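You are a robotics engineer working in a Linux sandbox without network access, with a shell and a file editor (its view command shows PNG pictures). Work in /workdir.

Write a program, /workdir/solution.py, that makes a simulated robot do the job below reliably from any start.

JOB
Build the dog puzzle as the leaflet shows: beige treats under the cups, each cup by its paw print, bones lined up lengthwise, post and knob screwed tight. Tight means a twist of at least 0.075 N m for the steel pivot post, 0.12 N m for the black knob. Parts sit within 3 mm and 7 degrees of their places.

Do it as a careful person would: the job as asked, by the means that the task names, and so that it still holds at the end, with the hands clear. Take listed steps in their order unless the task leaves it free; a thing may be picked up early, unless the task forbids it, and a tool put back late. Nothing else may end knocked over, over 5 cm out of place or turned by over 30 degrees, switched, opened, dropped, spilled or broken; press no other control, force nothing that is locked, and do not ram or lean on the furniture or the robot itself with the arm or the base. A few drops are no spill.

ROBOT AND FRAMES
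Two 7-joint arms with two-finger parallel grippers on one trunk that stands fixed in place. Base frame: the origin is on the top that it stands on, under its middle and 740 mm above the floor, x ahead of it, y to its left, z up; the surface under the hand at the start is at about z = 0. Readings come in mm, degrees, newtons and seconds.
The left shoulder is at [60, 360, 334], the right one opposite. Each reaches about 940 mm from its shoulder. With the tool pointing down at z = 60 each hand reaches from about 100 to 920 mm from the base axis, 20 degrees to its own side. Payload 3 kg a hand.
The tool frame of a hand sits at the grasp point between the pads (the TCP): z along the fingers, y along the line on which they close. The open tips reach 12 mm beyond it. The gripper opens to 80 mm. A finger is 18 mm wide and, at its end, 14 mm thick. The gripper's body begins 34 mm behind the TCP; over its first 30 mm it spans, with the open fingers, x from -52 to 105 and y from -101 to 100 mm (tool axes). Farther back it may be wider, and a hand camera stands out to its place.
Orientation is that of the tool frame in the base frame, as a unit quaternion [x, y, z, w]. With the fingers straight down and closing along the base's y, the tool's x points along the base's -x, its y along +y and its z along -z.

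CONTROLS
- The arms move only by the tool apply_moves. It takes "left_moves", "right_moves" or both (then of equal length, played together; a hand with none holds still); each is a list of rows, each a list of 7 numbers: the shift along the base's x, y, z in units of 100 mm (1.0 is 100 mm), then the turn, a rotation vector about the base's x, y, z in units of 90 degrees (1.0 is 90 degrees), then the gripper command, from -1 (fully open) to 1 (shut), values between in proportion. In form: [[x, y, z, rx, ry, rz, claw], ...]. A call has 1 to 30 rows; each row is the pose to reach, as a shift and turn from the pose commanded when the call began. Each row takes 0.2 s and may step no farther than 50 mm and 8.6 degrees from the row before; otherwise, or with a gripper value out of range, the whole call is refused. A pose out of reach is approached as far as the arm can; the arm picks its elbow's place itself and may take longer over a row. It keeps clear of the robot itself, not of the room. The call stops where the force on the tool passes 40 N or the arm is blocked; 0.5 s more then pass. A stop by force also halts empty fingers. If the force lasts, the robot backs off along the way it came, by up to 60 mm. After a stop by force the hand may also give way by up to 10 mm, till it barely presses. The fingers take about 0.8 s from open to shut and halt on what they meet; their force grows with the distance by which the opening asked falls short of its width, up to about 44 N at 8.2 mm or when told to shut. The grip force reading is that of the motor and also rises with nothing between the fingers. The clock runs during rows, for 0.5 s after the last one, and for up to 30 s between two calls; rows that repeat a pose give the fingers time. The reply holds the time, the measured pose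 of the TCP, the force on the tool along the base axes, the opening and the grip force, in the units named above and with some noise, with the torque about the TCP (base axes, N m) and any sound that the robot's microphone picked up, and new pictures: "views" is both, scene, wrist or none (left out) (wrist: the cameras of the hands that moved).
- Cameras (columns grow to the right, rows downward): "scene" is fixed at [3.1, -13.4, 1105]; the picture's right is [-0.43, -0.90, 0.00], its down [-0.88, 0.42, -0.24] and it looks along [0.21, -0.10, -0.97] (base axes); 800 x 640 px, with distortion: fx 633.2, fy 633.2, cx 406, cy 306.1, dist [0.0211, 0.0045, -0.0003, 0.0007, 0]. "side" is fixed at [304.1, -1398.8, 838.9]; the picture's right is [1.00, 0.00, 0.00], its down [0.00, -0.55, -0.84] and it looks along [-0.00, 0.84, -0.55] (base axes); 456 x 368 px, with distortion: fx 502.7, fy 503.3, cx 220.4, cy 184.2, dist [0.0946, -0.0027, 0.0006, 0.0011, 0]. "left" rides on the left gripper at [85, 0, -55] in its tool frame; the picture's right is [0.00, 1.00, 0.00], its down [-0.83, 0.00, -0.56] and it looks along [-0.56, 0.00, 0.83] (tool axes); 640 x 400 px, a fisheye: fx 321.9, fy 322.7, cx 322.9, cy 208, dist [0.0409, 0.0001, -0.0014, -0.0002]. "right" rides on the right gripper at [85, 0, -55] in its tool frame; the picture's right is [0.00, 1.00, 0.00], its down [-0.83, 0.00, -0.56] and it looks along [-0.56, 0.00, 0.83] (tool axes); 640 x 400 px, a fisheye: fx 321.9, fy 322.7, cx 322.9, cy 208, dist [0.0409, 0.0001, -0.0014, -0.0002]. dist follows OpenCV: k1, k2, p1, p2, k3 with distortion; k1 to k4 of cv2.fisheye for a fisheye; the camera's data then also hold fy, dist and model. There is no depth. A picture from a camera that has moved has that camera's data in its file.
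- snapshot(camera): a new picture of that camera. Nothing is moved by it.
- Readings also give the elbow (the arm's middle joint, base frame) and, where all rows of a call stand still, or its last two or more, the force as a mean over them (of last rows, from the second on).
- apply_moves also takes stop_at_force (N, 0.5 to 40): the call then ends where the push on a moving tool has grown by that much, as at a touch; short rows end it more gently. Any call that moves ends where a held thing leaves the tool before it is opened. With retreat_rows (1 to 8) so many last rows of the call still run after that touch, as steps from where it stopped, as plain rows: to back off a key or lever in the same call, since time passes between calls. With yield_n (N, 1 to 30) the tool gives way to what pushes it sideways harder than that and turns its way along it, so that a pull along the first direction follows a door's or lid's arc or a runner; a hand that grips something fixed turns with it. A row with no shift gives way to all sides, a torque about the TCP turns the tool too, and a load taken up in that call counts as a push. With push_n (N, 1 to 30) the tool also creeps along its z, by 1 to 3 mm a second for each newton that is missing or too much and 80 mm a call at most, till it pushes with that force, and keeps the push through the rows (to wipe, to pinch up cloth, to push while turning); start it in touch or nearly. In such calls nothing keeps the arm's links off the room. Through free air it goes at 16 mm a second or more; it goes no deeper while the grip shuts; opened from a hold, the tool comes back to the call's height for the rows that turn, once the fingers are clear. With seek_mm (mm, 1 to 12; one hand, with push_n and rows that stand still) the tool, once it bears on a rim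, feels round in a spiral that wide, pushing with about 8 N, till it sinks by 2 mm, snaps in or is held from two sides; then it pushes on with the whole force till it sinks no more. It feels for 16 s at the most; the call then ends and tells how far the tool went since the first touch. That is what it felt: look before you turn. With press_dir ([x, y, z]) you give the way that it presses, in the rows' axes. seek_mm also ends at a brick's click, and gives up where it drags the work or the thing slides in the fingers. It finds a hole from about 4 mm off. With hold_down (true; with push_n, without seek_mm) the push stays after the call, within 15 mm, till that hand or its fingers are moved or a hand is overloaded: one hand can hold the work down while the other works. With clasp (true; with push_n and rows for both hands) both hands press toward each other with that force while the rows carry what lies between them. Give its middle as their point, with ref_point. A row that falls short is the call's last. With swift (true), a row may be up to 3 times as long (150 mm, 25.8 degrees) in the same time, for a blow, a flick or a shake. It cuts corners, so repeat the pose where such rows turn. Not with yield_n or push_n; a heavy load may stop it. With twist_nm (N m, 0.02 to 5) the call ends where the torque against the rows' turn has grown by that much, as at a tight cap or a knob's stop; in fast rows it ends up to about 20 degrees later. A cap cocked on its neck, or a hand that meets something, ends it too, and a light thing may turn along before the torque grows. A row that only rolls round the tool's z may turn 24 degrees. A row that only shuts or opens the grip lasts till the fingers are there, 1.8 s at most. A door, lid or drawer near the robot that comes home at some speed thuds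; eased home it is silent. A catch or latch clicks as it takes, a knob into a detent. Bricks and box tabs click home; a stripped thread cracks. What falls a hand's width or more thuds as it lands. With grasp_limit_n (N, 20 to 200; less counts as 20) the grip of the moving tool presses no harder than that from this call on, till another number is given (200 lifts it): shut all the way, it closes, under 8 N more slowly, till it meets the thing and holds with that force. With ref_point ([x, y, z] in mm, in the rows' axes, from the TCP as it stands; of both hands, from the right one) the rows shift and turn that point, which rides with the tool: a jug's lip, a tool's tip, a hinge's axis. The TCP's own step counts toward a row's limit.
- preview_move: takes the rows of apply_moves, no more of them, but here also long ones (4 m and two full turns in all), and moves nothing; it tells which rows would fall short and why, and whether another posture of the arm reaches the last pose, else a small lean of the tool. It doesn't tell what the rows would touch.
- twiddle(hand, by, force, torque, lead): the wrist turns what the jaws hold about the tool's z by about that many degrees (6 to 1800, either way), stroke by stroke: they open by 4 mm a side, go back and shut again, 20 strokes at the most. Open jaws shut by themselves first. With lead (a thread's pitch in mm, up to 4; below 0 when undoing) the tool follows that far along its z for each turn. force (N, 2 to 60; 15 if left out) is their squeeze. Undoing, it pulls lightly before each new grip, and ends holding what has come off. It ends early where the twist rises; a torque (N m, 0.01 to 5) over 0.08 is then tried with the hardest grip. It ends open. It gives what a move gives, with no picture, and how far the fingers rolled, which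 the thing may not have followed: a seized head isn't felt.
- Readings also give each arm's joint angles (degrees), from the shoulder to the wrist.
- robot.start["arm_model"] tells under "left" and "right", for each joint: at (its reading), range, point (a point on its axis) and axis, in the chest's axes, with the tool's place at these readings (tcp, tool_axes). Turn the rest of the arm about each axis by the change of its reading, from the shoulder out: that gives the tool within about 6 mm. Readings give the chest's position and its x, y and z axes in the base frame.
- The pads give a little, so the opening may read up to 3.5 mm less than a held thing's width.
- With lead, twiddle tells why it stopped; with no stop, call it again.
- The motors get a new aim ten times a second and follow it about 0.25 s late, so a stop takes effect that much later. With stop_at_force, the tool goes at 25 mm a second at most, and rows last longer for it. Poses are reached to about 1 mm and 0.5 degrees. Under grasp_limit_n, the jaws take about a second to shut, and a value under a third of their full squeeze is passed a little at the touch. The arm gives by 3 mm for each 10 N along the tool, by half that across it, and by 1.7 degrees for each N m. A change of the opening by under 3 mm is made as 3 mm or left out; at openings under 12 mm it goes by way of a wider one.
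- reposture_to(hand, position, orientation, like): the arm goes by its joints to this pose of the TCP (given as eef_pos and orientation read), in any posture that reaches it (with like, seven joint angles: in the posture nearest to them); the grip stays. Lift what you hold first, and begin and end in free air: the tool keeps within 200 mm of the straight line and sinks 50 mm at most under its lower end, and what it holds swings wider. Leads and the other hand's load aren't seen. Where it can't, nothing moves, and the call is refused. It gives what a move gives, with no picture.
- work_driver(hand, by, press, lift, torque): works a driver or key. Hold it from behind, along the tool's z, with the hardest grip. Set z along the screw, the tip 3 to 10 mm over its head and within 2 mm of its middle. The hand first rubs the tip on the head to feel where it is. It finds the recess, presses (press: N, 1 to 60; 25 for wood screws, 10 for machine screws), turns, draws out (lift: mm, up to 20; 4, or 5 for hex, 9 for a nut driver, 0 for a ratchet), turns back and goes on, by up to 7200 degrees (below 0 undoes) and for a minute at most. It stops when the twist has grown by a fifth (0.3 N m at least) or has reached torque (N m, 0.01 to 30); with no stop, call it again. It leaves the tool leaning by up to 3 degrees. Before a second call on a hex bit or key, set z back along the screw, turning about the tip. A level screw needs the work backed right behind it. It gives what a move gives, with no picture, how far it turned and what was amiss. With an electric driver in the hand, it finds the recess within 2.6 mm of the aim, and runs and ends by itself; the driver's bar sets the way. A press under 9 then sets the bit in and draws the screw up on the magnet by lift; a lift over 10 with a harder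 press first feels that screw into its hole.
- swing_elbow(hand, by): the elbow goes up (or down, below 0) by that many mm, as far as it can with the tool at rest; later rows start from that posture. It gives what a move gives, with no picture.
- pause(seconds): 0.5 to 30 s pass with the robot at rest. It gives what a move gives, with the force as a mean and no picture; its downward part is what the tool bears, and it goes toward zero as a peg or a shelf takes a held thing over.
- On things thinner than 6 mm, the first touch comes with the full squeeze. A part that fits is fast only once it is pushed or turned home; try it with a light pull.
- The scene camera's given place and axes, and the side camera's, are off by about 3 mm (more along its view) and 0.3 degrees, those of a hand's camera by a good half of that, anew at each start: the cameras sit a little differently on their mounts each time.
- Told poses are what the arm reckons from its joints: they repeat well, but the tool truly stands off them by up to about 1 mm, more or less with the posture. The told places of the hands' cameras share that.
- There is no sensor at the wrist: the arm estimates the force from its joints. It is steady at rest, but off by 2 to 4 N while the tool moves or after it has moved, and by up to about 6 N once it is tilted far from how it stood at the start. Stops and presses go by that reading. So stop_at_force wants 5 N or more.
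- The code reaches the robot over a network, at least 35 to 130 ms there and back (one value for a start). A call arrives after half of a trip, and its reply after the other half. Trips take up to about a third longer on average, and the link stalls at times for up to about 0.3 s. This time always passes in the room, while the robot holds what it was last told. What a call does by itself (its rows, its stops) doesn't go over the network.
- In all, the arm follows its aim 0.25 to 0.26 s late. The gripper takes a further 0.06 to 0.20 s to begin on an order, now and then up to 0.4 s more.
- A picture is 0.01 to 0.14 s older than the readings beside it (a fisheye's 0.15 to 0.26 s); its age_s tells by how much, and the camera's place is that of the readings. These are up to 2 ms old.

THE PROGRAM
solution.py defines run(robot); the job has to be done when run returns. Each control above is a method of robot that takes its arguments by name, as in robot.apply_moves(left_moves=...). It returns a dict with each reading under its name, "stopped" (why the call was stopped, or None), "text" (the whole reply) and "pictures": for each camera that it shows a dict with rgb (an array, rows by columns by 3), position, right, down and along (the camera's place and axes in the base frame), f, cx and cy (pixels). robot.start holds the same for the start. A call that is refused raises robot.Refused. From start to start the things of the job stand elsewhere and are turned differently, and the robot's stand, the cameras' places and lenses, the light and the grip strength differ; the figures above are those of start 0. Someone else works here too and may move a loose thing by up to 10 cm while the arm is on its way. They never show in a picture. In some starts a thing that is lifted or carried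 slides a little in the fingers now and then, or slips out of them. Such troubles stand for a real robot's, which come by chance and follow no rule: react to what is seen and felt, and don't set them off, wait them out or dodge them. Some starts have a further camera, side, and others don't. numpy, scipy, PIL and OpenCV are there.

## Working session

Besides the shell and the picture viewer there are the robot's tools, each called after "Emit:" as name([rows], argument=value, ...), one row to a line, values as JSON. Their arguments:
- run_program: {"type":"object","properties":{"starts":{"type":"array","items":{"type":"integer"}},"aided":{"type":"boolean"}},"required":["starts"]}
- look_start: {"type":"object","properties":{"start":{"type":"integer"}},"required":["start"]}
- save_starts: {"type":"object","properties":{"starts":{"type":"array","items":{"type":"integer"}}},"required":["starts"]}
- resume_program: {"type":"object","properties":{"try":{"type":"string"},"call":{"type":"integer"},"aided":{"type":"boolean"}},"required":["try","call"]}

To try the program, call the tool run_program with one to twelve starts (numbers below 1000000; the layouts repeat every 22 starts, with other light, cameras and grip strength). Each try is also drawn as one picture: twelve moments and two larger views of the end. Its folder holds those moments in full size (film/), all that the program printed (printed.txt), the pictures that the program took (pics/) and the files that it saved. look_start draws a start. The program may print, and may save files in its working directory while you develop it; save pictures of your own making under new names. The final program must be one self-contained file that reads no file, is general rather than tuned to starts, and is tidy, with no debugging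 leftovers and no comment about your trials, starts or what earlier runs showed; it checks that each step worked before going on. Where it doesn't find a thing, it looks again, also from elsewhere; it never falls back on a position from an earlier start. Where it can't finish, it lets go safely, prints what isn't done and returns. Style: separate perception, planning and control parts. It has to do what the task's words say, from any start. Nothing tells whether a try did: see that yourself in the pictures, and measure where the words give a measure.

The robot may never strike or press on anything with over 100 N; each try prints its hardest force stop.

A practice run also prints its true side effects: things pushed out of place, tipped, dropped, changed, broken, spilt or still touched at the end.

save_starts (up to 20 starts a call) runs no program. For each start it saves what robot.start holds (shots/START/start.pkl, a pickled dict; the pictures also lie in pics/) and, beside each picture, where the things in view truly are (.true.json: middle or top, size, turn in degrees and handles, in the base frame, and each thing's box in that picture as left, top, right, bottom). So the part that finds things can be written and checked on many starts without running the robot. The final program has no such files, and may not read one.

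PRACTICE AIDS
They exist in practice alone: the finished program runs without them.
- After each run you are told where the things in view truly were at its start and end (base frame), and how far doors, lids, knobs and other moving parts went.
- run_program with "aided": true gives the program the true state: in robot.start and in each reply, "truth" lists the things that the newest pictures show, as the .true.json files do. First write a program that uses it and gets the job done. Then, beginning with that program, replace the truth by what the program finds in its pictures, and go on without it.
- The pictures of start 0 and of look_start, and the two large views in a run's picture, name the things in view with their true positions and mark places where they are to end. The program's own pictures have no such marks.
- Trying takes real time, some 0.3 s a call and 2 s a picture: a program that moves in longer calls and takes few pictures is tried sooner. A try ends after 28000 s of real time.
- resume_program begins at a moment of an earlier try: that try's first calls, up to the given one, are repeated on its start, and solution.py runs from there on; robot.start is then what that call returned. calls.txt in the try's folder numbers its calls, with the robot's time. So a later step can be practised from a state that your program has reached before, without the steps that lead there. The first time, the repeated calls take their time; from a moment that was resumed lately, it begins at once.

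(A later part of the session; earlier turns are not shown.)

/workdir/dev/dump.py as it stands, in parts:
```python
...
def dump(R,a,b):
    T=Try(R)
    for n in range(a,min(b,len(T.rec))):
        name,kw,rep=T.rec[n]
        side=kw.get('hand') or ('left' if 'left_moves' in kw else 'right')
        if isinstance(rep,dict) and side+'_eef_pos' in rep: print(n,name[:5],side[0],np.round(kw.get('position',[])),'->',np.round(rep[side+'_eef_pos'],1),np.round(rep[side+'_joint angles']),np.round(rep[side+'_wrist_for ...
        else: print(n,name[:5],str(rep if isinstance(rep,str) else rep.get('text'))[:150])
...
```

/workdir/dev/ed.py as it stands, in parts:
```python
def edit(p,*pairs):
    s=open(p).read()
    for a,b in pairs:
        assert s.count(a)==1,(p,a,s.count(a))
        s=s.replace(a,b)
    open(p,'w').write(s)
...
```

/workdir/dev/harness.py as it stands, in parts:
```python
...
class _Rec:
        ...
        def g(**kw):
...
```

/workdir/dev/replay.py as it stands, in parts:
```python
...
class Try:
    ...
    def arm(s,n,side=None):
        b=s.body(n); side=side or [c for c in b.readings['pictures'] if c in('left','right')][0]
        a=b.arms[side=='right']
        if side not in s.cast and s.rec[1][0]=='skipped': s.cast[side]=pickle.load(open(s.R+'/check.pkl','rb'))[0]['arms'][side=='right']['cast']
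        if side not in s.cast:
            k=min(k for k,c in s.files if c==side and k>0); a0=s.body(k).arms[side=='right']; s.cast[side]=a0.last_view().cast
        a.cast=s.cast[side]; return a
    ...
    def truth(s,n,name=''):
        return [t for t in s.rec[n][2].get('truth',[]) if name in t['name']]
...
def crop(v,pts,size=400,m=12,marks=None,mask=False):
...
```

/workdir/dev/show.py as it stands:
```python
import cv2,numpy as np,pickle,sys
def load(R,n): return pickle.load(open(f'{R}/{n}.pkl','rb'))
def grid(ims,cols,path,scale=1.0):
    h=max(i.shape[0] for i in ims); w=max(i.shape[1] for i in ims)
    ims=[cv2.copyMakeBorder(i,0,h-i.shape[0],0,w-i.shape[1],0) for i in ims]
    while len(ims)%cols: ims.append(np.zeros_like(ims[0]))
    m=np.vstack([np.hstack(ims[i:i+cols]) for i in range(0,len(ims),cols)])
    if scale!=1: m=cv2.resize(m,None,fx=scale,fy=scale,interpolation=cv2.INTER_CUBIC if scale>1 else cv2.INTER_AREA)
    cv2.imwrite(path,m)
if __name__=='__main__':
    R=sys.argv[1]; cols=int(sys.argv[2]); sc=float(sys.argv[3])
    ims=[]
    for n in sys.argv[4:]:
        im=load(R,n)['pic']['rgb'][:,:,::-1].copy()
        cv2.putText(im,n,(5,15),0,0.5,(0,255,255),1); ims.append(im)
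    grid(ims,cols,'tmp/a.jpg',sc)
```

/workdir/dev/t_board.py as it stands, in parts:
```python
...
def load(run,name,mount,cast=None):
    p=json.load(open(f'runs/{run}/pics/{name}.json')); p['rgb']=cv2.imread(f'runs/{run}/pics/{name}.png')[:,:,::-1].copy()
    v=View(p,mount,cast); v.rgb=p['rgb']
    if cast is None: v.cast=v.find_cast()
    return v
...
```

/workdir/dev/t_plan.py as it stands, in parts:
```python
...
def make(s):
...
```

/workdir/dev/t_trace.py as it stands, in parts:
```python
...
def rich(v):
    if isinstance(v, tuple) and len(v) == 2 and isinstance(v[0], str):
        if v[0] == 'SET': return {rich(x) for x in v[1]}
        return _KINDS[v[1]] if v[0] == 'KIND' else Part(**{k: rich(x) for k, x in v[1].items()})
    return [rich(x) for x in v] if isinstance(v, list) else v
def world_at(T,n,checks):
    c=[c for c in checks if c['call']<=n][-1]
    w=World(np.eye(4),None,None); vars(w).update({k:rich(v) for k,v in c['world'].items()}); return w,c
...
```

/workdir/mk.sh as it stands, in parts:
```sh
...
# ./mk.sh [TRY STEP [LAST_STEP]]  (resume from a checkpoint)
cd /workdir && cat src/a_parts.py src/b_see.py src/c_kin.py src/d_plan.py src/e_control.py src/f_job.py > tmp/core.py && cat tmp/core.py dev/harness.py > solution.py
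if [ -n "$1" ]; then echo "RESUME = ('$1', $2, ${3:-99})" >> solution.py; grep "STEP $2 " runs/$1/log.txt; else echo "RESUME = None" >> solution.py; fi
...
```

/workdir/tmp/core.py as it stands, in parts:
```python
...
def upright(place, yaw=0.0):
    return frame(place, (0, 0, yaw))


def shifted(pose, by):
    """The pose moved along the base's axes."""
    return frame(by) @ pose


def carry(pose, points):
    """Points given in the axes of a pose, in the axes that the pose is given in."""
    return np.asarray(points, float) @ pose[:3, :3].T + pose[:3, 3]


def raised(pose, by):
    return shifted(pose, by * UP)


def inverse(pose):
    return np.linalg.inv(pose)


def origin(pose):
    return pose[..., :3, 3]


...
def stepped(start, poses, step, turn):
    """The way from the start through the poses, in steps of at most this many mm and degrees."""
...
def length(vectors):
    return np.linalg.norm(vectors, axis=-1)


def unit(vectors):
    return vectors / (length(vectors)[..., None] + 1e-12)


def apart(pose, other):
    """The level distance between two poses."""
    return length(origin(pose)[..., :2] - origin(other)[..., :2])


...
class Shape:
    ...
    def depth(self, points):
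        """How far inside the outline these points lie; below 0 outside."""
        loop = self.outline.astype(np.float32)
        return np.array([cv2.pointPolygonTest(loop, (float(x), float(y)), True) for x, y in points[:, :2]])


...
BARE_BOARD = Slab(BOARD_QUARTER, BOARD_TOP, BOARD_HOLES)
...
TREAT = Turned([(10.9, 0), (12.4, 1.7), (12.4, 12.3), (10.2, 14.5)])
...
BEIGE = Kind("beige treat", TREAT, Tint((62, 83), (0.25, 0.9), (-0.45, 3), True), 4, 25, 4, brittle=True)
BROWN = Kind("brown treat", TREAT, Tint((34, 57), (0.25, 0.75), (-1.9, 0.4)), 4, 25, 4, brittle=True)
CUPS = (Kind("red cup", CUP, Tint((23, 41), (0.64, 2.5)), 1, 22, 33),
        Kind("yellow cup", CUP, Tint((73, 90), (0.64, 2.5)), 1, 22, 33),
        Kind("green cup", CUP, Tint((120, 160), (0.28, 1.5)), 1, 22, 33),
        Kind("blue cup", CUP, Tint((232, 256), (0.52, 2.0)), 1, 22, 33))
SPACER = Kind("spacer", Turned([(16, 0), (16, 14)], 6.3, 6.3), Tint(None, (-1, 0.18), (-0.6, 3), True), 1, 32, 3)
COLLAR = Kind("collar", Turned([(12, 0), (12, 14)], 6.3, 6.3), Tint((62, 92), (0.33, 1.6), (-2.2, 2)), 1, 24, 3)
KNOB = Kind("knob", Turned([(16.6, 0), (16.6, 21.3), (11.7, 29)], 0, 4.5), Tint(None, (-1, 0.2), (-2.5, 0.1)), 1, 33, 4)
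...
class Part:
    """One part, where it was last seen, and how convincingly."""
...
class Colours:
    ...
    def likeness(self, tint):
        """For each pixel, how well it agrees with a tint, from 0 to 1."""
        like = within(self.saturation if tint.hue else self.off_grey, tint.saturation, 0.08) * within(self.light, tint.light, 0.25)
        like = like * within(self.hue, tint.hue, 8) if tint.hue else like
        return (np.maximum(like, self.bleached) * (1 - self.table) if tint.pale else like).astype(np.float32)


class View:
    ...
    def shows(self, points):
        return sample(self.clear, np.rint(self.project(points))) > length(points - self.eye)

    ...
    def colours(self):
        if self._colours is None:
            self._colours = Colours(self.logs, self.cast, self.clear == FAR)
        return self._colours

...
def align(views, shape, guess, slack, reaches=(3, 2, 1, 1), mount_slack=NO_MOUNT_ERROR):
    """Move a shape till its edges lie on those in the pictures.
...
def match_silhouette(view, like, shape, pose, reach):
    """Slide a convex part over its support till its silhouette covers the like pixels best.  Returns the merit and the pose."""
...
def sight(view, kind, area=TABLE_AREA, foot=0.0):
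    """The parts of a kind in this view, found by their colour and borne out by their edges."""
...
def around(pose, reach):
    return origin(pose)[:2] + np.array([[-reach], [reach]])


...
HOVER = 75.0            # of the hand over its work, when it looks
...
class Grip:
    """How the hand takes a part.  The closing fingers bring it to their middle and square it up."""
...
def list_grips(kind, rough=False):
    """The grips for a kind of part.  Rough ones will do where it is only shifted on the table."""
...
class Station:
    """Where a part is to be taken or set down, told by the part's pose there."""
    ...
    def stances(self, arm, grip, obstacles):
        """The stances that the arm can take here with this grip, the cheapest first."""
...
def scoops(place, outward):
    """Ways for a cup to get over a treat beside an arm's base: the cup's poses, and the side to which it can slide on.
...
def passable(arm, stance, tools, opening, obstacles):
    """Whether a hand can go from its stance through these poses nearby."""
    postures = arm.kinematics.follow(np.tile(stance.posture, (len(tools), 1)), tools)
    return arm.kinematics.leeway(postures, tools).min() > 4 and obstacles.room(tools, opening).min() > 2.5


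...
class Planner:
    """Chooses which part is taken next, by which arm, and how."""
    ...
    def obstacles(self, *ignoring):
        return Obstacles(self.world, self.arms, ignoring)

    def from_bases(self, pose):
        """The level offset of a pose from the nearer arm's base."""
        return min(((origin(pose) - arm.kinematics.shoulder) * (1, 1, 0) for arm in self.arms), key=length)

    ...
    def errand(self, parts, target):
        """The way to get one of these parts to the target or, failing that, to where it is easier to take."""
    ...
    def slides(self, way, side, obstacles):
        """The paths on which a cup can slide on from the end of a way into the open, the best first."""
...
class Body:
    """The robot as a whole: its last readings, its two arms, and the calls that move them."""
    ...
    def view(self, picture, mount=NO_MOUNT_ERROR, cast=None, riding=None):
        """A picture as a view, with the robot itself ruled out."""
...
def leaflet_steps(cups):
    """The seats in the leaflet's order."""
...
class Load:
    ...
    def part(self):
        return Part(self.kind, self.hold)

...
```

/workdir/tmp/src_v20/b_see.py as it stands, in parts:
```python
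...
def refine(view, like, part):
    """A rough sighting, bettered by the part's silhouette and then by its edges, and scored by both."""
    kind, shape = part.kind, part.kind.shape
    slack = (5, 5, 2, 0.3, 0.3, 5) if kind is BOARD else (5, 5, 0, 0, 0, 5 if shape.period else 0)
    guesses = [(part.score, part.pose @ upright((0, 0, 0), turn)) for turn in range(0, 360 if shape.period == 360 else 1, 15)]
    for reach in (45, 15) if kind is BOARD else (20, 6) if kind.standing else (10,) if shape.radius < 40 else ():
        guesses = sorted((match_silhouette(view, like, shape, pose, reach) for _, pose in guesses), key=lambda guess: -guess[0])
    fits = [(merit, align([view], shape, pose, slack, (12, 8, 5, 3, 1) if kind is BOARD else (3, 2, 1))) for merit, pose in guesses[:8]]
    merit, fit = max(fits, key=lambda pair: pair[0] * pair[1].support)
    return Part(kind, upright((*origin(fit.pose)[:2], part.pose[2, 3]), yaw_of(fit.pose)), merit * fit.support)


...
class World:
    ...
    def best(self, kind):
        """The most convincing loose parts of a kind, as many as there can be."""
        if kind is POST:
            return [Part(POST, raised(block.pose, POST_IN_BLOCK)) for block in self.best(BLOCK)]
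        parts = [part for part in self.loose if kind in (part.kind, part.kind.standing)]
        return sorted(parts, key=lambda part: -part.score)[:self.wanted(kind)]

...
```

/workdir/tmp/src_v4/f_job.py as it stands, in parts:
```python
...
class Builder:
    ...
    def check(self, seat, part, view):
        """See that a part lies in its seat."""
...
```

View /workdir/tmp/a.png

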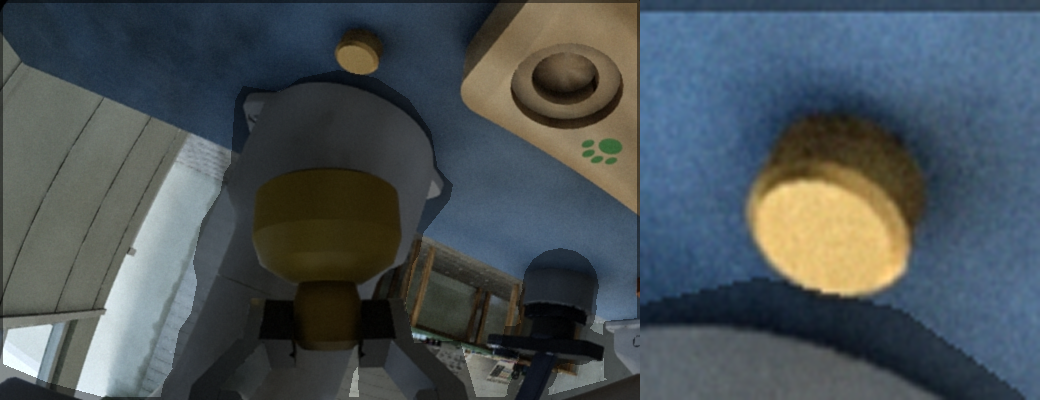

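```bash
cd /workdir && cat > tmp/r1.py <<'EOF'
import sys; sys.path.insert(0,'dev')
from t_trace import *
T=Try('094_start1109'); checks=pickle.load(open(T.R+'/check.pkl','rb'))
true=upright((165,387,0)); ims=[]
for (n,c) in sorted(T.files):
    if c in('left','right') and 0<n<180:
        v=T.view(n,c)
        if v.shows(carry(true,TREAT.skin)).mean()>.3:
            ps=[p for p in sight(v,BEIGE,around(true,60)) if apart(p.pose,true)<25]
            f=align([v],TREAT,true,(4,4,0,0,0,0),(4,2,1))
            ang=np.degrees(np.arccos(unit(v.eye-origin(true))[2]))
            print(n,c,'dist',round(length(v.eye-origin(true))),'ang',round(ang),'shown',v.shows(carry(true,TREAT.skin)).mean().round(2),[(origin(p.pose)[:2].round(1)-(165,387),round(float(p.score),2)) for p in ps],'edge',origin(f.pose)[:2].round(1)-(165,387),round(f.support,2),round(f.shown,2))
            if len(ims)<24:
                a=cv2.resize(crop(v,carry(true,TREAT.skin),150,12),(150,150)); v.rgb=np.dstack([v.colours.likeness(BEIGE.tint)*200+10]*3)
                ims+=[a,cv2.resize(crop(v,carry(true,TREAT.skin),150,12),(150,150))]
ims+=[ims[0]*0]*(-len(ims)%8)
cv2.imwrite('tmp/a.png',np.vstack([np.hstack(ims[k:k+8]) for k in range(0,len(ims),8)]))
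EOF
python3 tmp/r1.py; sed -n 1,60p dev/t_close.py
```

```text
2 left dist 571 ang 26 shown 1.0 [(array([-1.2,  0.3]), 0.56)] edge [-1.2  0.3] 0.8 1.0
2 right dist 828 ang 51 shown 1.0 [(array([-4.9,  3.8]), 0.57)] edge [-4.9  3.7] 0.9 1.0
3 left dist 597 ang 34 shown 1.0 [(array([-1.3,  1.3]), 0.49)] edge [-1.2  1.3] 0.72 1.0
3 right dist 907 ang 57 shown 1.0 [(array([-6.6,  3.9]), 0.44), (array([-6.7,  3.8]), 0.44)] edge [-6.   2.7] 0.73 1.0
7 left dist 464 ang 52 shown 0.35 [] edge [0.3 0.8] 0.91 0.38
11 left dist 412 ang 46 shown 1.0 [(array([0.5, 1.6]), 0.73)] edge [0.5 1.6] 0.85 1.0
15 right dist 355 ang 36 shown 1.0 [(array([-2.7, -0.1]), 0.62)] edge [-2.7 -0.1] 0.73 0.92
17 right dist 431 ang 48 shown 1.0 [(array([-2.6,  0.3]), 0.59)] edge [-2.6  0.3] 0.86 1.0
19 right dist 368 ang 39 shown 1.0 [(array([-3.4, -0.4]), 0.55)] edge [-3.5 -0.4] 0.74 1.0
42 right dist 186 ang 38 shown 1.0 [(array([-2.8,  0.3]), 0.69)] edge [-2.8  0.3] 0.79 1.0
44 right dist 135 ang 57 shown 0.89 [(array([-3. ,  1.5]), 0.6), (array([-3. ,  1.5]), 0.59)] edge [-3.   1.4] 0.83 0.78
51 right dist 449 ang 67 shown 0.94 [] edge [-3.  1.] 0.54 0.77
59 right dist 216 ang 27 shown 1.0 [(array([-0.4, -0.2]), 0.63)] edge [-0.4 -0.2] 0.75 1.0
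61 right dist 152 ang 39 shown 1.0 [(array([-0.5, -0.6]), 0.76)] edge [-0.5 -0.6] 0.91 1.0
66 right dist 255 ang 30 shown 1.0 [(array([-1.3, -0.1]), 0.6)] edge [-1.3 -0.1] 0.68 1.0
72 right dist 256 ang 31 shown 1.0 [(array([-1.6, -0.3]), 0.56)] edge [-1.6 -0.3] 0.72 1.0
83 right dist 194 ang 41 shown 1.0 [(array([-12. ,  -1.2]), 0.28)] edge [-2.5  0.2] 0.72 0.99
85 right dist 392 ang 73 shown 1.0 [(array([-0.6, -0.6]), 0.25)] edge [-0.6 -0.6] 0.82 1.0
90 right dist 392 ang 73 shown 1.0 [] edge [-0.8 -0.2] 0.77 1.0
93 right dist 421 ang 63 shown 0.98 [(array([-20.3,   7. ]), 0.28)] edge [-1.1  0. ] 0.88 0.96
97 right dist 452 ang 45 shown 0.54 [] edge [-3.5 -0.4] 0.85 0.4
99 right dist 380 ang 28 shown 0.88 [(array([-2.6, -1.2]), 0.45)] edge [-2.6 -1.2] 0.6 0.91
101 right dist 581 ang 57 shown 0.98 [(array([-3.1, -2.1]), 0.63), (array([-3.1, -2.1]), 0.63)] edge [-3.  -2.1] 0.86 0.9
103 right dist 505 ang 48 shown 0.99 [(array([-13.2,  -2.7]), 0.39)] edge [-1.9 -1.4] 0.79 0.93
105 right dist 363 ang 35 shown 1.0 [(array([-3. , -0.1]), 0.61)] edge [-3.  -0.1] 0.75 1.0
107 right dist 343 ang 11 shown 1.0 [(array([-1.7, -0.3]), 0.52)] edge [-1.7 -0.3] 0.6 1.0
114 left dist 488 ang 50 shown 0.71 [] edge [-1.9  1.3] 0.82 0.65
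119 left dist 496 ang 50 shown 1.0 [(array([ 1.4, -0.1]), 0.57)] edge [ 1.4 -0.1] 0.83 1.0
122 left dist 474 ang 48 shown 1.0 [(array([-2.2, -0.6]), 0.51)] edge [-2.2 -0.6] 0.82 1.0
146 left dist 437 ang 40 shown 1.0 [(array([0.3, 0. ]), 0.62)] edge [0.3 0. ] 0.75 1.0
155 right dist 489 ang 49 shown 1.0 [(array([-4.4, -0.3]), 0.53)] edge [-4.3 -0.3] 0.8 1.0
159 right dist 340 ang 8 shown 1.0 [(array([-3. , -0.2]), 0.54)] edge [-3.  -0.2] 0.59 1.0
"""Scores at the recorded close looks. python3 dev/t_close.py TAG | compare: A B"""
import sys; sys.path.insert(0,'dev')
import os; os.environ['OMP_NUM_THREADS']=os.environ['OPENBLAS_NUM_THREADS']='1'
from replay import *
cv2.setNumThreads(1)
import multiprocessing as mp, itertools
K={k.name:k for k in LOOSE_KINDS}
def one(g):
    T=Try(g[0][0]); out=[]
    for R,n,name,P in g:
        try: v=T.view(n)
        except Exception: continue
        s=[p for p in sight(v,K[name],around(P,15)) if apart(p.pose,P)<6]
        out.append((R,n,name,s[0].score if s else 0))
    return out
if len(sys.argv)==2:
    rows=pickle.load(open('tmp/close_looks.pkl','rb')); rows.sort(key=lambda r:r[0])
    with mp.Pool(2) as P: pickle.dump(sum(P.map(one,[list(g) for _,g in itertools.groupby(rows,lambda r:r[0])],1),[]),open(f'tmp/close_{sys.argv[1]}.pkl','wb'))
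for t in sys.argv[1:]:
    res=pickle.load(open(f'tmp/close_{t}.pkl','rb')); print('==',t)
    for name in sorted({r[2] for r in res}):
        s=np.array([r[3] for r in res if r[2]==name]); print(f'{name:12} miss {(s==0).sum()}/{len(s)}',np.percentile(s[s>0],[0,5,50]).round(2),[r[:2] for r in res if r[2]==name and r[3]==0][:4])
```

View /workdir/tmp/a.png

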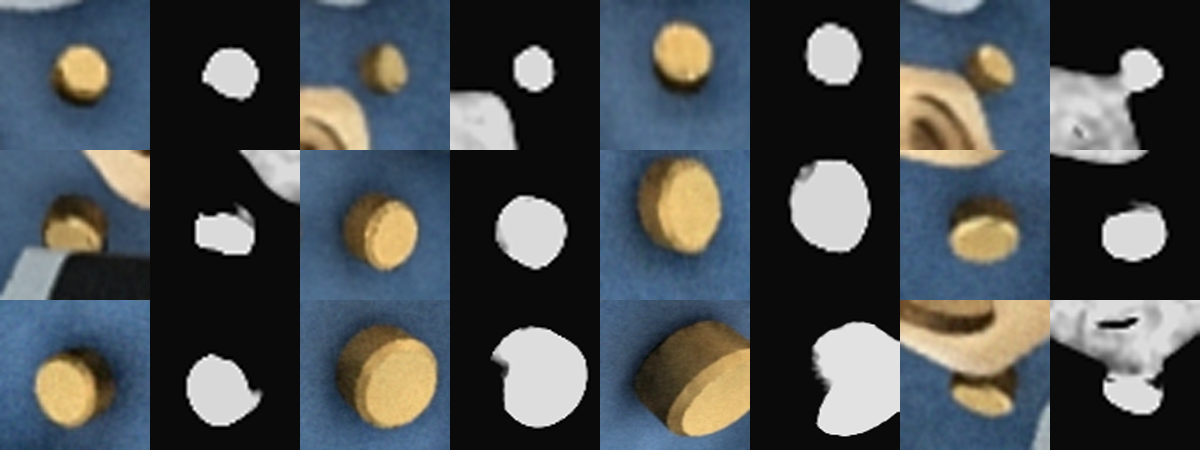

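```bash
cd /workdir && ls -d runs/08[0-9]_start4* runs/09[12]_start4* | tr '\n' ' '; cat > dev/t_flank.py <<'EOF'
"""errors of sight() against the truth in the wrist views of aided runs, with and without a further guess nearer the camera"""
import sys; sys.path.insert(0,'dev')
import os; os.environ['OMP_NUM_THREADS']=os.environ['OPENBLAS_NUM_THREADS']='1'
import replay
from replay import *
cv2.setNumThreads(1)
import multiprocessing as mp
NAMES={'beige dog treat':BEIGE,'brown dog treat':BROWN,'grey spacer':SPACER,'brass collar':COLLAR,'red hiding cup':CUPS[0],'yellow hiding cup':CUPS[1]}
def refine2(nearer):
    def refine(view, like, part):
        kind, shape = part.kind, part.kind.shape
        merit,pose=match_silhouette(view, like, shape, part.pose, 10)
        toward=unit((view.eye-origin(pose))*(1,1,0))
        fits=[align([view], shape, shifted(pose,d*toward), (5,5,0,0,0,0), (3,2,1)) for d in nearer]
        fit=max(fits,key=lambda f:f.support)
        return Part(kind, upright((*origin(fit.pose)[:2], 0)), merit*fit.support)
    return refine
VARS=((0,),(0,4),(0,7))
def one(R):
    T=Try(R); out=[]; rng=np.random.default_rng(0)
    for (n,c) in sorted(T.files):
        if c not in('left','right') or n<20 or n>260 or rng.random()<.5: continue
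        v=T.view(n,c)
        for t in T.truth(n):
            k=NAMES.get(t['name']) or (KNOB if 'knob' in t['name'] else None)
            if k is None or abs(t['centre'][2]-k.shape.height/2)>2.5 or t.get('tilt',0)>5: continue
            true=upright((*t['centre'][:2],0)); d=length(v.eye-origin(true))
            if v.shows(carry(true,k.shape.skin)).mean()<.9 or d>520: continue
            row=[]
            for var in VARS:
                replay.refine=refine2(var)
                ps=[p for p in sight(v,k,around(true,12)) if apart(p.pose,true)<25]
                row+=[apart(ps[0].pose,true),ps[0].score] if ps else [np.nan,0]
            out.append((k.name,R,n,d,np.degrees(np.arccos(unit(v.eye-origin(true))[2])),*row))
    return out
with mp.Pool(2) as P: res=sum(P.map(one,sys.argv[1:],1),[])
pickle.dump(res,open('tmp/flank.pkl','wb'))
for name in sorted({r[0] for r in res}):
    a=np.array([r[3:] for r in res if r[0]==name]); a=a[a[:,1]<65]
    print(f'{name:12} n={len(a)}',*[f'| {var}: miss {np.isnan(a[:,2+2*i]).sum()} >6mm {(a[:,2+2*i]>6).sum()} (best score {a[a[:,2+2*i]>6,3+2*i].max(initial=0):.2f}) med {np.nanmedian(a[:,2+2*i]):.2f}' for i,var in enumerate(VARS)])
EOF
time python3 dev/t_flank.py 081_start400 081_start401 081_start402 081_start403 081_start404 081_start405 092_start410 092_start415 2>&1 | tail -12
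```

```text
runs/081_start400 runs/081_start401 runs/081_start402 runs/081_start403 runs/081_start404 runs/081_start405 runs/081_start406 runs/081_start407 runs/081_start408 runs/081_start409 runs/091_start410 runs/091_start411 runs/091_start415 runs/092_start410 runs/092_start415 beige treat  n=127 | (0,): miss 1 >6mm 0 (best score 0.00) med 1.10 | (0, 4): miss 0 >6mm 0 (best score 0.00) med 1.09 | (0, 7): miss 0 >6mm 0 (best score 0.00) med 1.09
brown treat  n=246 | (0,): miss 9 >6mm 0 (best score 0.00) med 1.07 | (0, 4): miss 9 >6mm 0 (best score 0.00) med 1.07 | (0, 7): miss 9 >6mm 0 (best score 0.00) med 1.08
red cup      n=16 | (0,): miss 0 >6mm 0 (best score 0.00) med 0.96 | (0, 4): miss 0 >6mm 0 (best score 0.00) med 0.96 | (0, 7): miss 0 >6mm 0 (best score 0.00) med 0.96
yellow cup   n=30 | (0,): miss 0 >6mm 0 (best score 0.00) med 0.74 | (0, 4): miss 0 >6mm 0 (best score 0.00) med 0.74 | (0, 7): miss 0 >6mm 0 (best score 0.00) med 0.74
real	0m36.239s
user	1m2.011s
sys	0m0.604s
```

```bash
cd /workdir && ls shots | sort -n | tr '\n' ' '; ls shots/0 shots/0/pics 2>/dev/null | head -20; python3 -c "
import json,glob
f=glob.glob('shots/9/**/*scene*.true.json',recursive=True); print(f); d=json.load(open(f[0])); print(type(d), (d if isinstance(d,list) else list(d.items()))[:2])"; grep -n "true.json" dev/*.py | head
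```

```text
0 1 2 3 4 5 6 7 8 9 10 11 12 13 14 15 16 17 18 19 20 21 200 201 202 203 204 205 206 207 208 209 210 211 212 213 214 215 216 217 218 219 220 221 222 223 224 225 226 227 228 229 230 231 232 233 234 235 236 237 238 239 240 241 242 243 244 245 246 247 248 249 250 251 252 253 254 255 256 257 258 259 shots/0:
pics
start.pkl

shots/0/pics:
000_left.json
000_left.png
000_left.true.json
000_right.json
000_right.png
000_right.true.json
000_scene.json
000_scene.png
000_scene.true.json
000_side.json
000_side.png
000_side.true.json
['shots/9/pics/000_scene.true.json']
<class 'dict'> [('time_s', 0.0), ('things', [{'name': 'puzzle board', 'centre': [284.0, 186.0, 15.0], 'size': [324.0, 164.0, 30.0], 'yaw': 96.0, 'tilt': 0, 'foot_top_z': [0.0, 30.0], 'box': [323, 289, 530, 430]}, {'name': 'beige dog treat', 'centre': [165.0, 387.0, 8.0], 'size': [25.0, 25.0, 15.0], 'yaw': -107.0, 'tilt': 0, 'foot_top_z': [0.0, 15.0], 'box': [284, 374, 299, 389]}, {'name': 'red hiding cup', 'centre': [351.0, 670.0, 26.0], 'size': [50.0, 50.0, 51.0], 'yaw': 18.0, 'tilt': 0, 'foot_top_z': [0.0, 51.0], 'box': [170, 213, 182, 241]}, {'name': 'beige dog treat', 'centre': [314.0, 522.0, 8.0], 'size': [25.0, 25.0, 15.0], 'yaw': 87.0, 'tilt': 0, 'foot_top_z': [0.0, 15.0]}, {'name': 'blue hiding cup', 'centre': [211.0, 555.0, 26.0], 'size': [50.0, 50.0, 51.0], 'yaw': -111.0, 'tilt': 0, 'foot_top_z': [0.0, 51.0], 'box': [197, 307, 227, 322]}, {'name': 'beige dog treat', 'centre': [272.0, 395.0, 8.0], 'size': [25.0, 25.0, 15.0], 'yaw': 32.0, 'tilt': 0, 'foot_top_z': [0.0, 15.0], 'box': [304, 315, 319, 330]}, {'name': 'yellow hiding cup', 'centre': [463.0, 346.0, 26.0], 'size': [50.0, 50.0, 51.0], 'yaw': 100.0, 'tilt': 0, 'foot_top_z': [0.0, 51.0], 'box': [364, 219, 393, 249]}, {'name': 'beige dog treat',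 'centre': [239.0, 448.0, 8.0], 'size': [25.0, 25.0, 15.0], 'yaw': -70.0, 'tilt': 0, 'foot_top_z': [0.0, 15.0], 'box': [273, 324, 283, 337]}, {'name': 'green hiding cup', 'centre': [595.0, 529.0, 26.0], 'size': [50.0, 50.0, 51.0], 'yaw': -156.0, 'tilt': 0, 'foot_top_z': [0.0, 51.0], 'box': [298, 118, 326, 148]}, {'name': 'orange treat bone', 'centre': [122.0, -106.0, 11.0], 'size': [148.0, 52.0, 21.0], 'yaw': -98.0, 'tilt': 0, 'foot_top_z': [0.0, 21.0], 'box': [511, 478, 606, 550]}, {'name': 'brown dog treat', 'centre': [381.0, 392.0, 8.0], 'size': [25.0, 25.0, 15.0], 'yaw': -105.0, 'tilt': 0, 'foot_top_z': [0.0, 15.0], 'box': [330, 259, 344, 274]}, {'name': 'brown dog treat', 'centre': [438.0, 451.0, 8.0], 'size': [25.0, 25.0, 15.0], 'yaw': 166.0, 'tilt': 0, 'foot_top_z': [0.0, 15.0]}, {'name': 'teal treat bone', 'centre': [322.0, -114.0, 11.0], 'size': [148.0, 52.0, 21.0], 'yaw': -111.0, 'tilt': 0, 'foot_top_z': [0.0, 21.0], 'box': [558, 362, 645, 442]}, {'name': 'brown dog treat', 'centre': [501.0, 463.0, 8.0], 'size': [25.0, 25.0, 15.0], 'yaw': -94.0, 'tilt': 0, 'foot_top_z': [0.0, 15.0], 'box': [318, 184, 333, 199]}, {'name': 'brown dog treat', 'centre': [324.0, 441.0, 8.0], 'size': [25.0, 25.0, 15.0], 'yaw': 28.0, 'tilt': 0, 'foot_top_z': [0.0, 15.0]}, {'name': 'white cover bone', 'centre': [431.0, -178.0, 8.0], 'size': [148.0, 52.0, 15.0], 'yaw': -79.0, 'tilt': 0, 'foot_top_z': [0.0, 15.0], 'box': [611, 334, 703, 380]}])]
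dev/t_plan.py:8:    for f in glob.glob(f'shots/{s}/pics/*.true.json'):
```

```bash
cd /workdir && python3 - <<'EOF'
s=open('dev/t_flank.py').read()
s=s.replace("""    T=Try(R); out=[]; rng=np.random.default_rng(0)
""","""    import json
    T=Try(R); out=[]; rng=np.random.default_rng(0)
    things=json.load(open(f"shots/{int(R.split('start')[1])%22}/pics/000_scene.true.json"))['things']
""").replace("for t in T.truth(n):","for t in things:").replace("n<20 or n>260 or rng.random()<.5","n<20 or n>100 or rng.random()<.3")
s=s.replace("""            row=[]
""","""            if k is not BEIGE and rng.random()<.7: continue
            f=align([v],k.shape,true,(3,3,0,0,0,0),(3,2,1))
            if f.support<.6 or apart(f.pose,true)>4: continue
            row=[]
""")
open('dev/t_flank.py','w').write(s)
EOF
time python3 dev/t_flank.py $(ls runs | grep -E "^(082|087|094)_") 2>&1 | tail -12; python3 - <<'EOF'
import json,numpy as np
d=[]
for s in range(22):
    for t in json.load(open(f'/workdir/shots/{s}/pics/000_scene.true.json'))['things']:
        if t['size'][0]<60: d.append((round(min(np.hypot(t['centre'][0]-60,t['centre'][1]-y) for y in(360,-360))-t['size'][0]/2),s,t['name']))
print(sorted(d)[:12])
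EOF
```

```text
beige treat  n=525 | (0,): miss 2 >6mm 5 (best score 0.34) med 0.89 | (0, 4): miss 2 >6mm 1 (best score 0.32) med 0.88 | (0, 7): miss 2 >6mm 0 (best score 0.00) med 0.89
brown treat  n=143 | (0,): miss 0 >6mm 0 (best score 0.00) med 0.91 | (0, 4): miss 0 >6mm 0 (best score 0.00) med 0.91 | (0, 7): miss 0 >6mm 0 (best score 0.00) med 0.91
red cup      n=15 | (0,): miss 1 >6mm 0 (best score 0.00) med 1.00 | (0, 4): miss 1 >6mm 0 (best score 0.00) med 1.00 | (0, 7): miss 1 >6mm 0 (best score 0.00) med 1.00
yellow cup   n=7 | (0,): miss 0 >6mm 0 (best score 0.00) med 0.75 | (0, 4): miss 0 >6mm 0 (best score 0.00) med 0.75 | (0, 7): miss 0 >6mm 0 (best score 0.00) med 0.75
[(96, 9, 'beige dog treat'), (109, 12, 'beige dog treat'), (117, 4, 'beige dog treat'), (121, 20, 'beige dog treat'), (128, 10, 'blue hiding cup'), (134, 20, 'beige dog treat'), (135, 4, 'beige dog treat'), (136, 18, 'beige dog treat'), (143, 7, 'blue hiding cup'), (147, 10, 'beige dog treat'), (159, 2, 'blue hiding cup'), (162, 16, 'blue hiding cup')]
real	0m58.727s
user	1m50.596s
sys	0m1.380s
```

```bash
cd /workdir && python3 - <<'EOF'
import sys; sys.path.insert(0,'dev')
from ed import *
edit('src/b_see.py',
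 ("""    fits = [(merit, align([view], shape, pose, slack, (12, 8, 5, 3, 1)""",
  """    if shape is TREAT:      # a shaded flank is missing from its patch of colour, so it may stand nearer than it seems
        guesses += [(merit, shifted(pose, 7 * unit((view.eye - origin(pose)) * (1, 1, 0)))) for merit, pose in guesses]
    fits = [(merit, align([view], shape, pose, slack, (12, 8, 5, 3, 1)"""))
EOF
./mk.sh; cat > dev/t_nook.py <<'EOF'
"""is there a plan for a treat close to an arm's base?"""
import sys; sys.path.insert(0,'dev')
import os; os.environ['OMP_NUM_THREADS']=os.environ['OPENBLAS_NUM_THREADS']='1'
from t_trace import *
import multiprocessing as mp
T=Try(sys.argv[1]); checks=pickle.load(open(T.R+'/check.pkl','rb')); c=checks[3]
def one(a):
    dist,bearing=a
    w,_=world_at(T,c['call'],checks)
    class Rb: start=c['start']
    body=Body(Rb); body.readings=T.rec[c['call']][2]
    for a in body.arms: a.aim=a.pose
    pl=Planner(w,body.arms); treat=w.best(BEIGE)[0]
    treat.pose=upright((60+dist*np.cos(np.radians(bearing)),360+dist*np.sin(np.radians(bearing)),0))
    w.loose=[p for p in w.loose if p is treat or apart(p.pose,treat.pose)>60]
    seat=leaflet_steps(rich(c['cups']))[3]; t=time.time()
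    try: e=pl.errand([treat],Station(BEIGE,seat.pose(seat.release,w.board.pose),4.0)); r='rake%d'%len(e.path) if e.quarry else 'drag' if e.dragging else 'stage' if e.staging else 'direct'
    except Unreachable: r='NONE'
    return f'{r}({time.time()-t:.0f}s)'
D=[float(x) for x in sys.argv[2].split(',')]; B=[float(x) for x in sys.argv[3].split(',')]
with mp.Pool(2) as P:
    for b in B: print(b,*P.map(one,[(d,b) for d in D],1),flush=True)
EOF
time python3 dev/t_nook.py 094_start1109 102,105,107,108.5,112,116 14,-10,45
```

```text
2377 tmp/core.py
14.0 NONE(20s) NONE(19s) NONE(20s) rake6(17s) direct(4s) direct(4s)
-10.0 NONE(20s) NONE(19s) NONE(19s) NONE(20s) NONE(19s) NONE(19s)
45.0 NONE(20s) NONE(20s) NONE(19s) NONE(119s) NONE(119s) NONE(248s)
real	8m10.025s
user	12m18.777s
sys	0m0.163s
```

```bash
cd /workdir; cat dev/t_plan.py | head -70
```

```text
"""Offline planning over the 22 layouts, from the true places (the untold parts are found in the scene picture or guessed)."""
import sys; sys.path.insert(0,'dev')
from replay import *
import json,time
KN={k.name.split()[0]:k for k in (BEIGE,BROWN,*CUPS,ORANGE,TEAL,WHITE)}
def layout(s):
    T={}
    for f in glob.glob(f'shots/{s}/pics/*.true.json'):
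        for t in json.load(open(f))['things']: T[(t['name'],tuple(t['centre']))]=t
    parts=[]
    for (n,c),t in T.items():
        if 'board' in n: b=upright((c[0],c[1],0),t['yaw'])
        else: parts.append(Part(KN[n.split()[0]],upright((c[0],c[1],0),t['yaw'])))
    return b,parts
def make(s):
    st=pickle.load(open(f'shots/{s}/start.pkl','rb'))
    class Rb: start=st; Refused=KeyError
    B=Builder(Rb); b,parts=layout(s); by=b[1,3]
    foot=np.array([(533,y) for y in np.arange(by-535,by-95,10)]); leaf=np.vstack([lifted(foot+(z*.53,0),z) for z in np.arange(0,275,15)])
    B.world=W=World(b,np.array([(-FAR,by-650),(770,max(448,by+660))]),leaf)
    v=B.body.view(st["pictures"]["scene"]); v.cast=v.find_cast(); W.observe(v)
    extra=[p for k in (BLOCK,SPACER,COLLAR,KNOB) for p in W.best(k) if not any(overlap(p,q) for q in parts)]
    W.loose=parts+extra
    r=dict(st)
    for a in B.arms:
        a.aim=PARKED[a.side]; r[a.side+'_joint angles']=a.parked_posture
    B.body.readings=r; B.planner=Planner(W,B.arms)
    return B
if __name__=='__main__':
  for s in map(int,sys.argv[1:]):
    B=make(s); W=B.world; b=W.board; out=[]; t0=time.time()
    seats=leaflet_steps((CUPS[0],CUPS[3],CUPS[1],CUPS[2]))
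    for seat in seats:
        k=seat.kind; nm=k.name[:3]
        if not W.best(k): out.append(nm+':unseen')
        for it in range(3):
            if not W.best(k): break
            tg=Station(k,seat.pose(seat.release,W.built(seat.base).pose),4.0)
            try: e=B.planner.errand(W.best(k),tg)
            except Setback as e: out.append(f'{nm}:FAIL{origin(W.best(k)[0].pose)[:2].round()}'); break
            staged=e.station is not tg; tr=e.transfer
            fl=lambda st:('F' if abs(st.posture[4])>110 else '')+('s%d'%abs(st.posture[2]) if abs(st.posture[2])>25 else '')+('e%d'%st.posture[3] if st.posture[3]>163 else '')
            if tr.cost>20 or staged: out.append(f"{nm}:{tr.arm.side[0]}{tr.grip.pitch}{'o%d'%tr.grip.offset if tr.grip.offset else ''}{'W' if tr.grip.side else ''}{'K' if tr.grip.skew else ''}{fl(tr.pick)}/{fl(tr.place)}c{tr.cost:.0f}"+(f'->{origin(e.station.pose)[:2].round()}' if staged else '')+(f'RAKE {e.part.kind.name} h{heading(tr.place.tool):.0f} t{tilt_of(e.path[0]):.0f} {origin(e.path[-1])[:2].round()}' if e.quarry else ''))
            if e.quarry: e.quarry.pose=upright((origin(e.path[-1])-8*unit(origin(e.path[-1])-origin(e.path[-2])))*(1,1,0)); continue
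            W.forget(e.part); W.post_in_block&=k is not POST
            if not staged: break
            W.loose.append(Part(k,e.station.pose))
        W.fitted.append(Part(k,seat.pose(seat.rest,W.built(seat.base).pose)))
    print(s,origin(b.pose)[:2],f'{time.time()-t0:.0f}s',*out,flush=True)
```

```bash
cd /workdir && cat > dev/t_nook2.py <<'EOF'
"""why a treat close to the left base has or hasn't a plan: for each way, the best stance cost of each arm"""
import sys; sys.path.insert(0,'dev')
import os; os.environ['OMP_NUM_THREADS']=os.environ['OPENBLAS_NUM_THREADS']='1'
from t_plan import *
import multiprocessing as mp
B=make(int(sys.argv[1])); W=B.world; pl=B.planner
W.loose=[p for p in W.loose if p.kind is not BEIGE]; LOOSE=list(W.loose)
def one(a):
    dist,bearing=a; t=time.time()
    treat=Part(BEIGE,upright((60+dist*np.cos(np.radians(bearing)),360+dist*np.sin(np.radians(bearing)),0)))
    if BARE_BOARD.depth(carry(inverse(W.board.pose),origin(treat.pose))[None])[0]>-30: return f'{dist:.0f}: board'
    W.loose=[p for p in LOOSE if apart(p.pose,treat.pose)>70]+[treat]; ob=pl.obstacles(treat)
    def best(st,grips,ok=lambda *a:True):
        return '/'.join('%.0f'%min([s.cost for g in grips for s in st.stances(arm,g,ob) if ok(arm,g,s)],default=np.inf) for arm in B.arms).replace('inf','-')
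    out=[f'{dist:.0f}: grip '+best(Station(BEIGE,treat.pose),[g for g in list_grips(BEIGE,True) if g.pitch>=20 or g.pitch<-30 or g.pitch==0])]
    grips = [Grip(22, pitch, offset) for pitch in (0, 16, 24, 30, 36) for offset in (0, -7)]
    for way,side in scoops(origin(treat.pose),unit(pl.from_bases(treat.pose))):
        paths=pl.slides(way,side,ob)
        def ok(arm,g,s): return any(passable(arm,s,np.array(stepped(p[0],[*p,raised(p[-1],HOVER)],12,90))@inverse(p[0])@s.tool,22,ob) for p in paths[:6])
        out.append(f'p{len(paths)}'+(' '+best(Station(CUPS[0],way[0],0.0),grips)+' '+best(Station(CUPS[0],way[0],0.0),grips,ok) if paths else ''))
    return ', '.join(out)
D=[float(x) for x in sys.argv[2].split(',')]; Bs=[float(x) for x in sys.argv[3].split(',')]
print('board',origin(W.board.pose))
with mp.Pool(2) as P:
    for b in Bs: print(b,*P.map(one,[(d,b) for d in D],1),sep='\n    ',flush=True)
EOF
time timeout 550 python3 dev/t_nook2.py 18 109,116,125,140 -90,-45,-10,14,45,75
```

```text
board [277.  81.   0.]
-90.0
    109: grip -/-, p0, p0, p0
    116: grip -/13, p32 -/2 -/4, p22 11/0 -/0, p25 10/0 -/0
    125: grip -/4, p38 -/0 -/1, p22 8/0 -/0, p26 7/0 -/0
    140: grip -/0, p37 -/0 -/0, p22 5/2 -/2, p26 5/0 5/0
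-45.0
    109: grip -/-, p0, p15 -/1 -/1, p12 -/0 -/0
    116: grip -/-, p22 -/0 -/3, p13 10/0 -/1, p11 25/0 -/0
    125: grip -/-, p15 -/0 -/2, p10 8/0 -/0, p6 9/0 -/0
    140: grip -/18, p6 -/0 -/0, p0, p0
-10.0
    109: grip -/-, p0, p5 -/0 -/0, p16 -/0 -/0
    116: grip -/12, p20 -/0 -/0, p1 -/0 -/0, p15 9/0 -/0
    125: grip -/5, p33 -/0 -/0, p21 19/0 -/0, p18 8/0 -/0
    140: grip -/0, p31 -/0 -/0, p18 7/0 -/0, p17 5/0 -/0
14.0
    109: grip -/-, p0, p18 -/0 -/0, p5 -/- -/-
    116: grip -/-, p23 -/1 -/1, p18 9/0 -/0, p0
    125: grip -/35, p31 -/0 -/0, p14 7/0 -/0, p20 19/- -/-
    140: grip -/7, p29 -/0 -/0, p12 5/0 6/0, p17 7/- -/-
45.0
    109: grip -/-, p0, p24 -/1 -/-, p16 -/- -/-
    116: grip -/-, p33 -/- -/-, p24 9/0 -/-, p11 9/- -/-
    125: grip -/-, p32 -/- -/-, p24 7/1 -/-, p8 7/- -/-
    140: grip -/-, p28 -/- -/-, p23 5/1 -/-, p7 5/- 5/-
75.0
    109: grip -/-, p0, p23 -/- -/-, p24 -/- -/-
    116: grip -/-, p38 -/- -/-, p22 9/- -/-, p24 9/- -/-
    125: grip -/-, p39 -/- -/-, p22 7/- -/-, p23 7/- -/-
    140: grip -/-, p38 -/- -/-, p22 5/- 5/-, p23 5/- 5/-
real	6m38.627s
user	10m53.645s
sys	0m0.773s
```

```bash
cd /workdir && cat > dev/t_nook3.py <<'EOF'
"""what the left arm can do beside its own base: best stance cost for each pitch, gripping a treat and holding a cup"""
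import sys; sys.path.insert(0,'dev')
import os; os.environ['OMP_NUM_THREADS']=os.environ['OPENBLAS_NUM_THREADS']='1'
from t_plan import *
import multiprocessing as mp
B=make(9); W=B.world; pl=B.planner; W.loose=[]; arm=B.arms[0]; ob=pl.obstacles()
print(arm.kinematics.low,arm.kinematics.high)
def one(a):
    kind,dist,pitches=a; pose=upright((60+dist*np.cos(np.radians(60)),360+dist*np.sin(np.radians(60)),0)); out=[]
    for p in pitches:
        s=min((s for off in ((0,-7) if p>0 else (0,)) for s in Station([BEIGE,CUPS[0]][kind],pose,3.0).stances(arm,Grip(24,p,off),ob)),key=lambda s:s.cost,default=None)
        out.append(f'{p}:'+('-' if s is None else f'{s.cost:.0f}'))
        if s is not None and dist<135: out.append(str(s.posture.round()))
    return f'{["treat","cup"][kind]} {dist}: '+' '.join(out)
with mp.Pool(2) as P:
    print(*P.map(one,[(0,d,(20,25,29,-38,-45,-50)) for d in (140,155,170,185,200)]+[(1,d,(30,36,42,46,-45,-55,-65,-72)) for d in (121,130,145,160,180)],1),sep='\n')
EOF
time timeout 550 python3 dev/t_nook3.py
```

```text
[-164.  -99. -164.    6. -164.  -33. -209.] [164.  99. 164. 174. 164. 179. 119.]
treat 140: 20:- 25:- 29:- -38:- -45:- -50:19
treat 155: 20:- 25:- 29:- -38:- -45:10 -50:6
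treat 170: 20:- 25:- 29:- -38:- -45:4 -50:4
treat 185: 20:- 25:- 29:- -38:6 -45:2 -50:3
treat 200: 20:- 25:128 29:20 -38:3 -45:0 -50:3
cup 121: 30:- 36:- 42:- 46:- -45:- -55:24 [-60.  -6.  -0. 169.   0.  72.   0.] -65:13 [-60.   4.  -0. 163.   0.  78.   0.] -72:-
cup 130: 30:- 36:- 42:- 46:- -45:- -55:7 [-60.  -5.  -0. 167.   0.  72.   0.] -65:1 [-60.   5.  -0. 161.   0.  79.   0.] -72:-
cup 145: 30:- 36:- 42:- 46:18 -45:- -55:2 -65:0 -72:-
cup 160: 30:- 36:- 42:11 46:14 -45:6 -55:1 -65:0 -72:-
cup 180: 30:- 36:8 42:7 46:11 -45:2 -55:0 -65:0 -72:-
real	0m6.311s
user	0m9.207s
sys	0m0.349s
```

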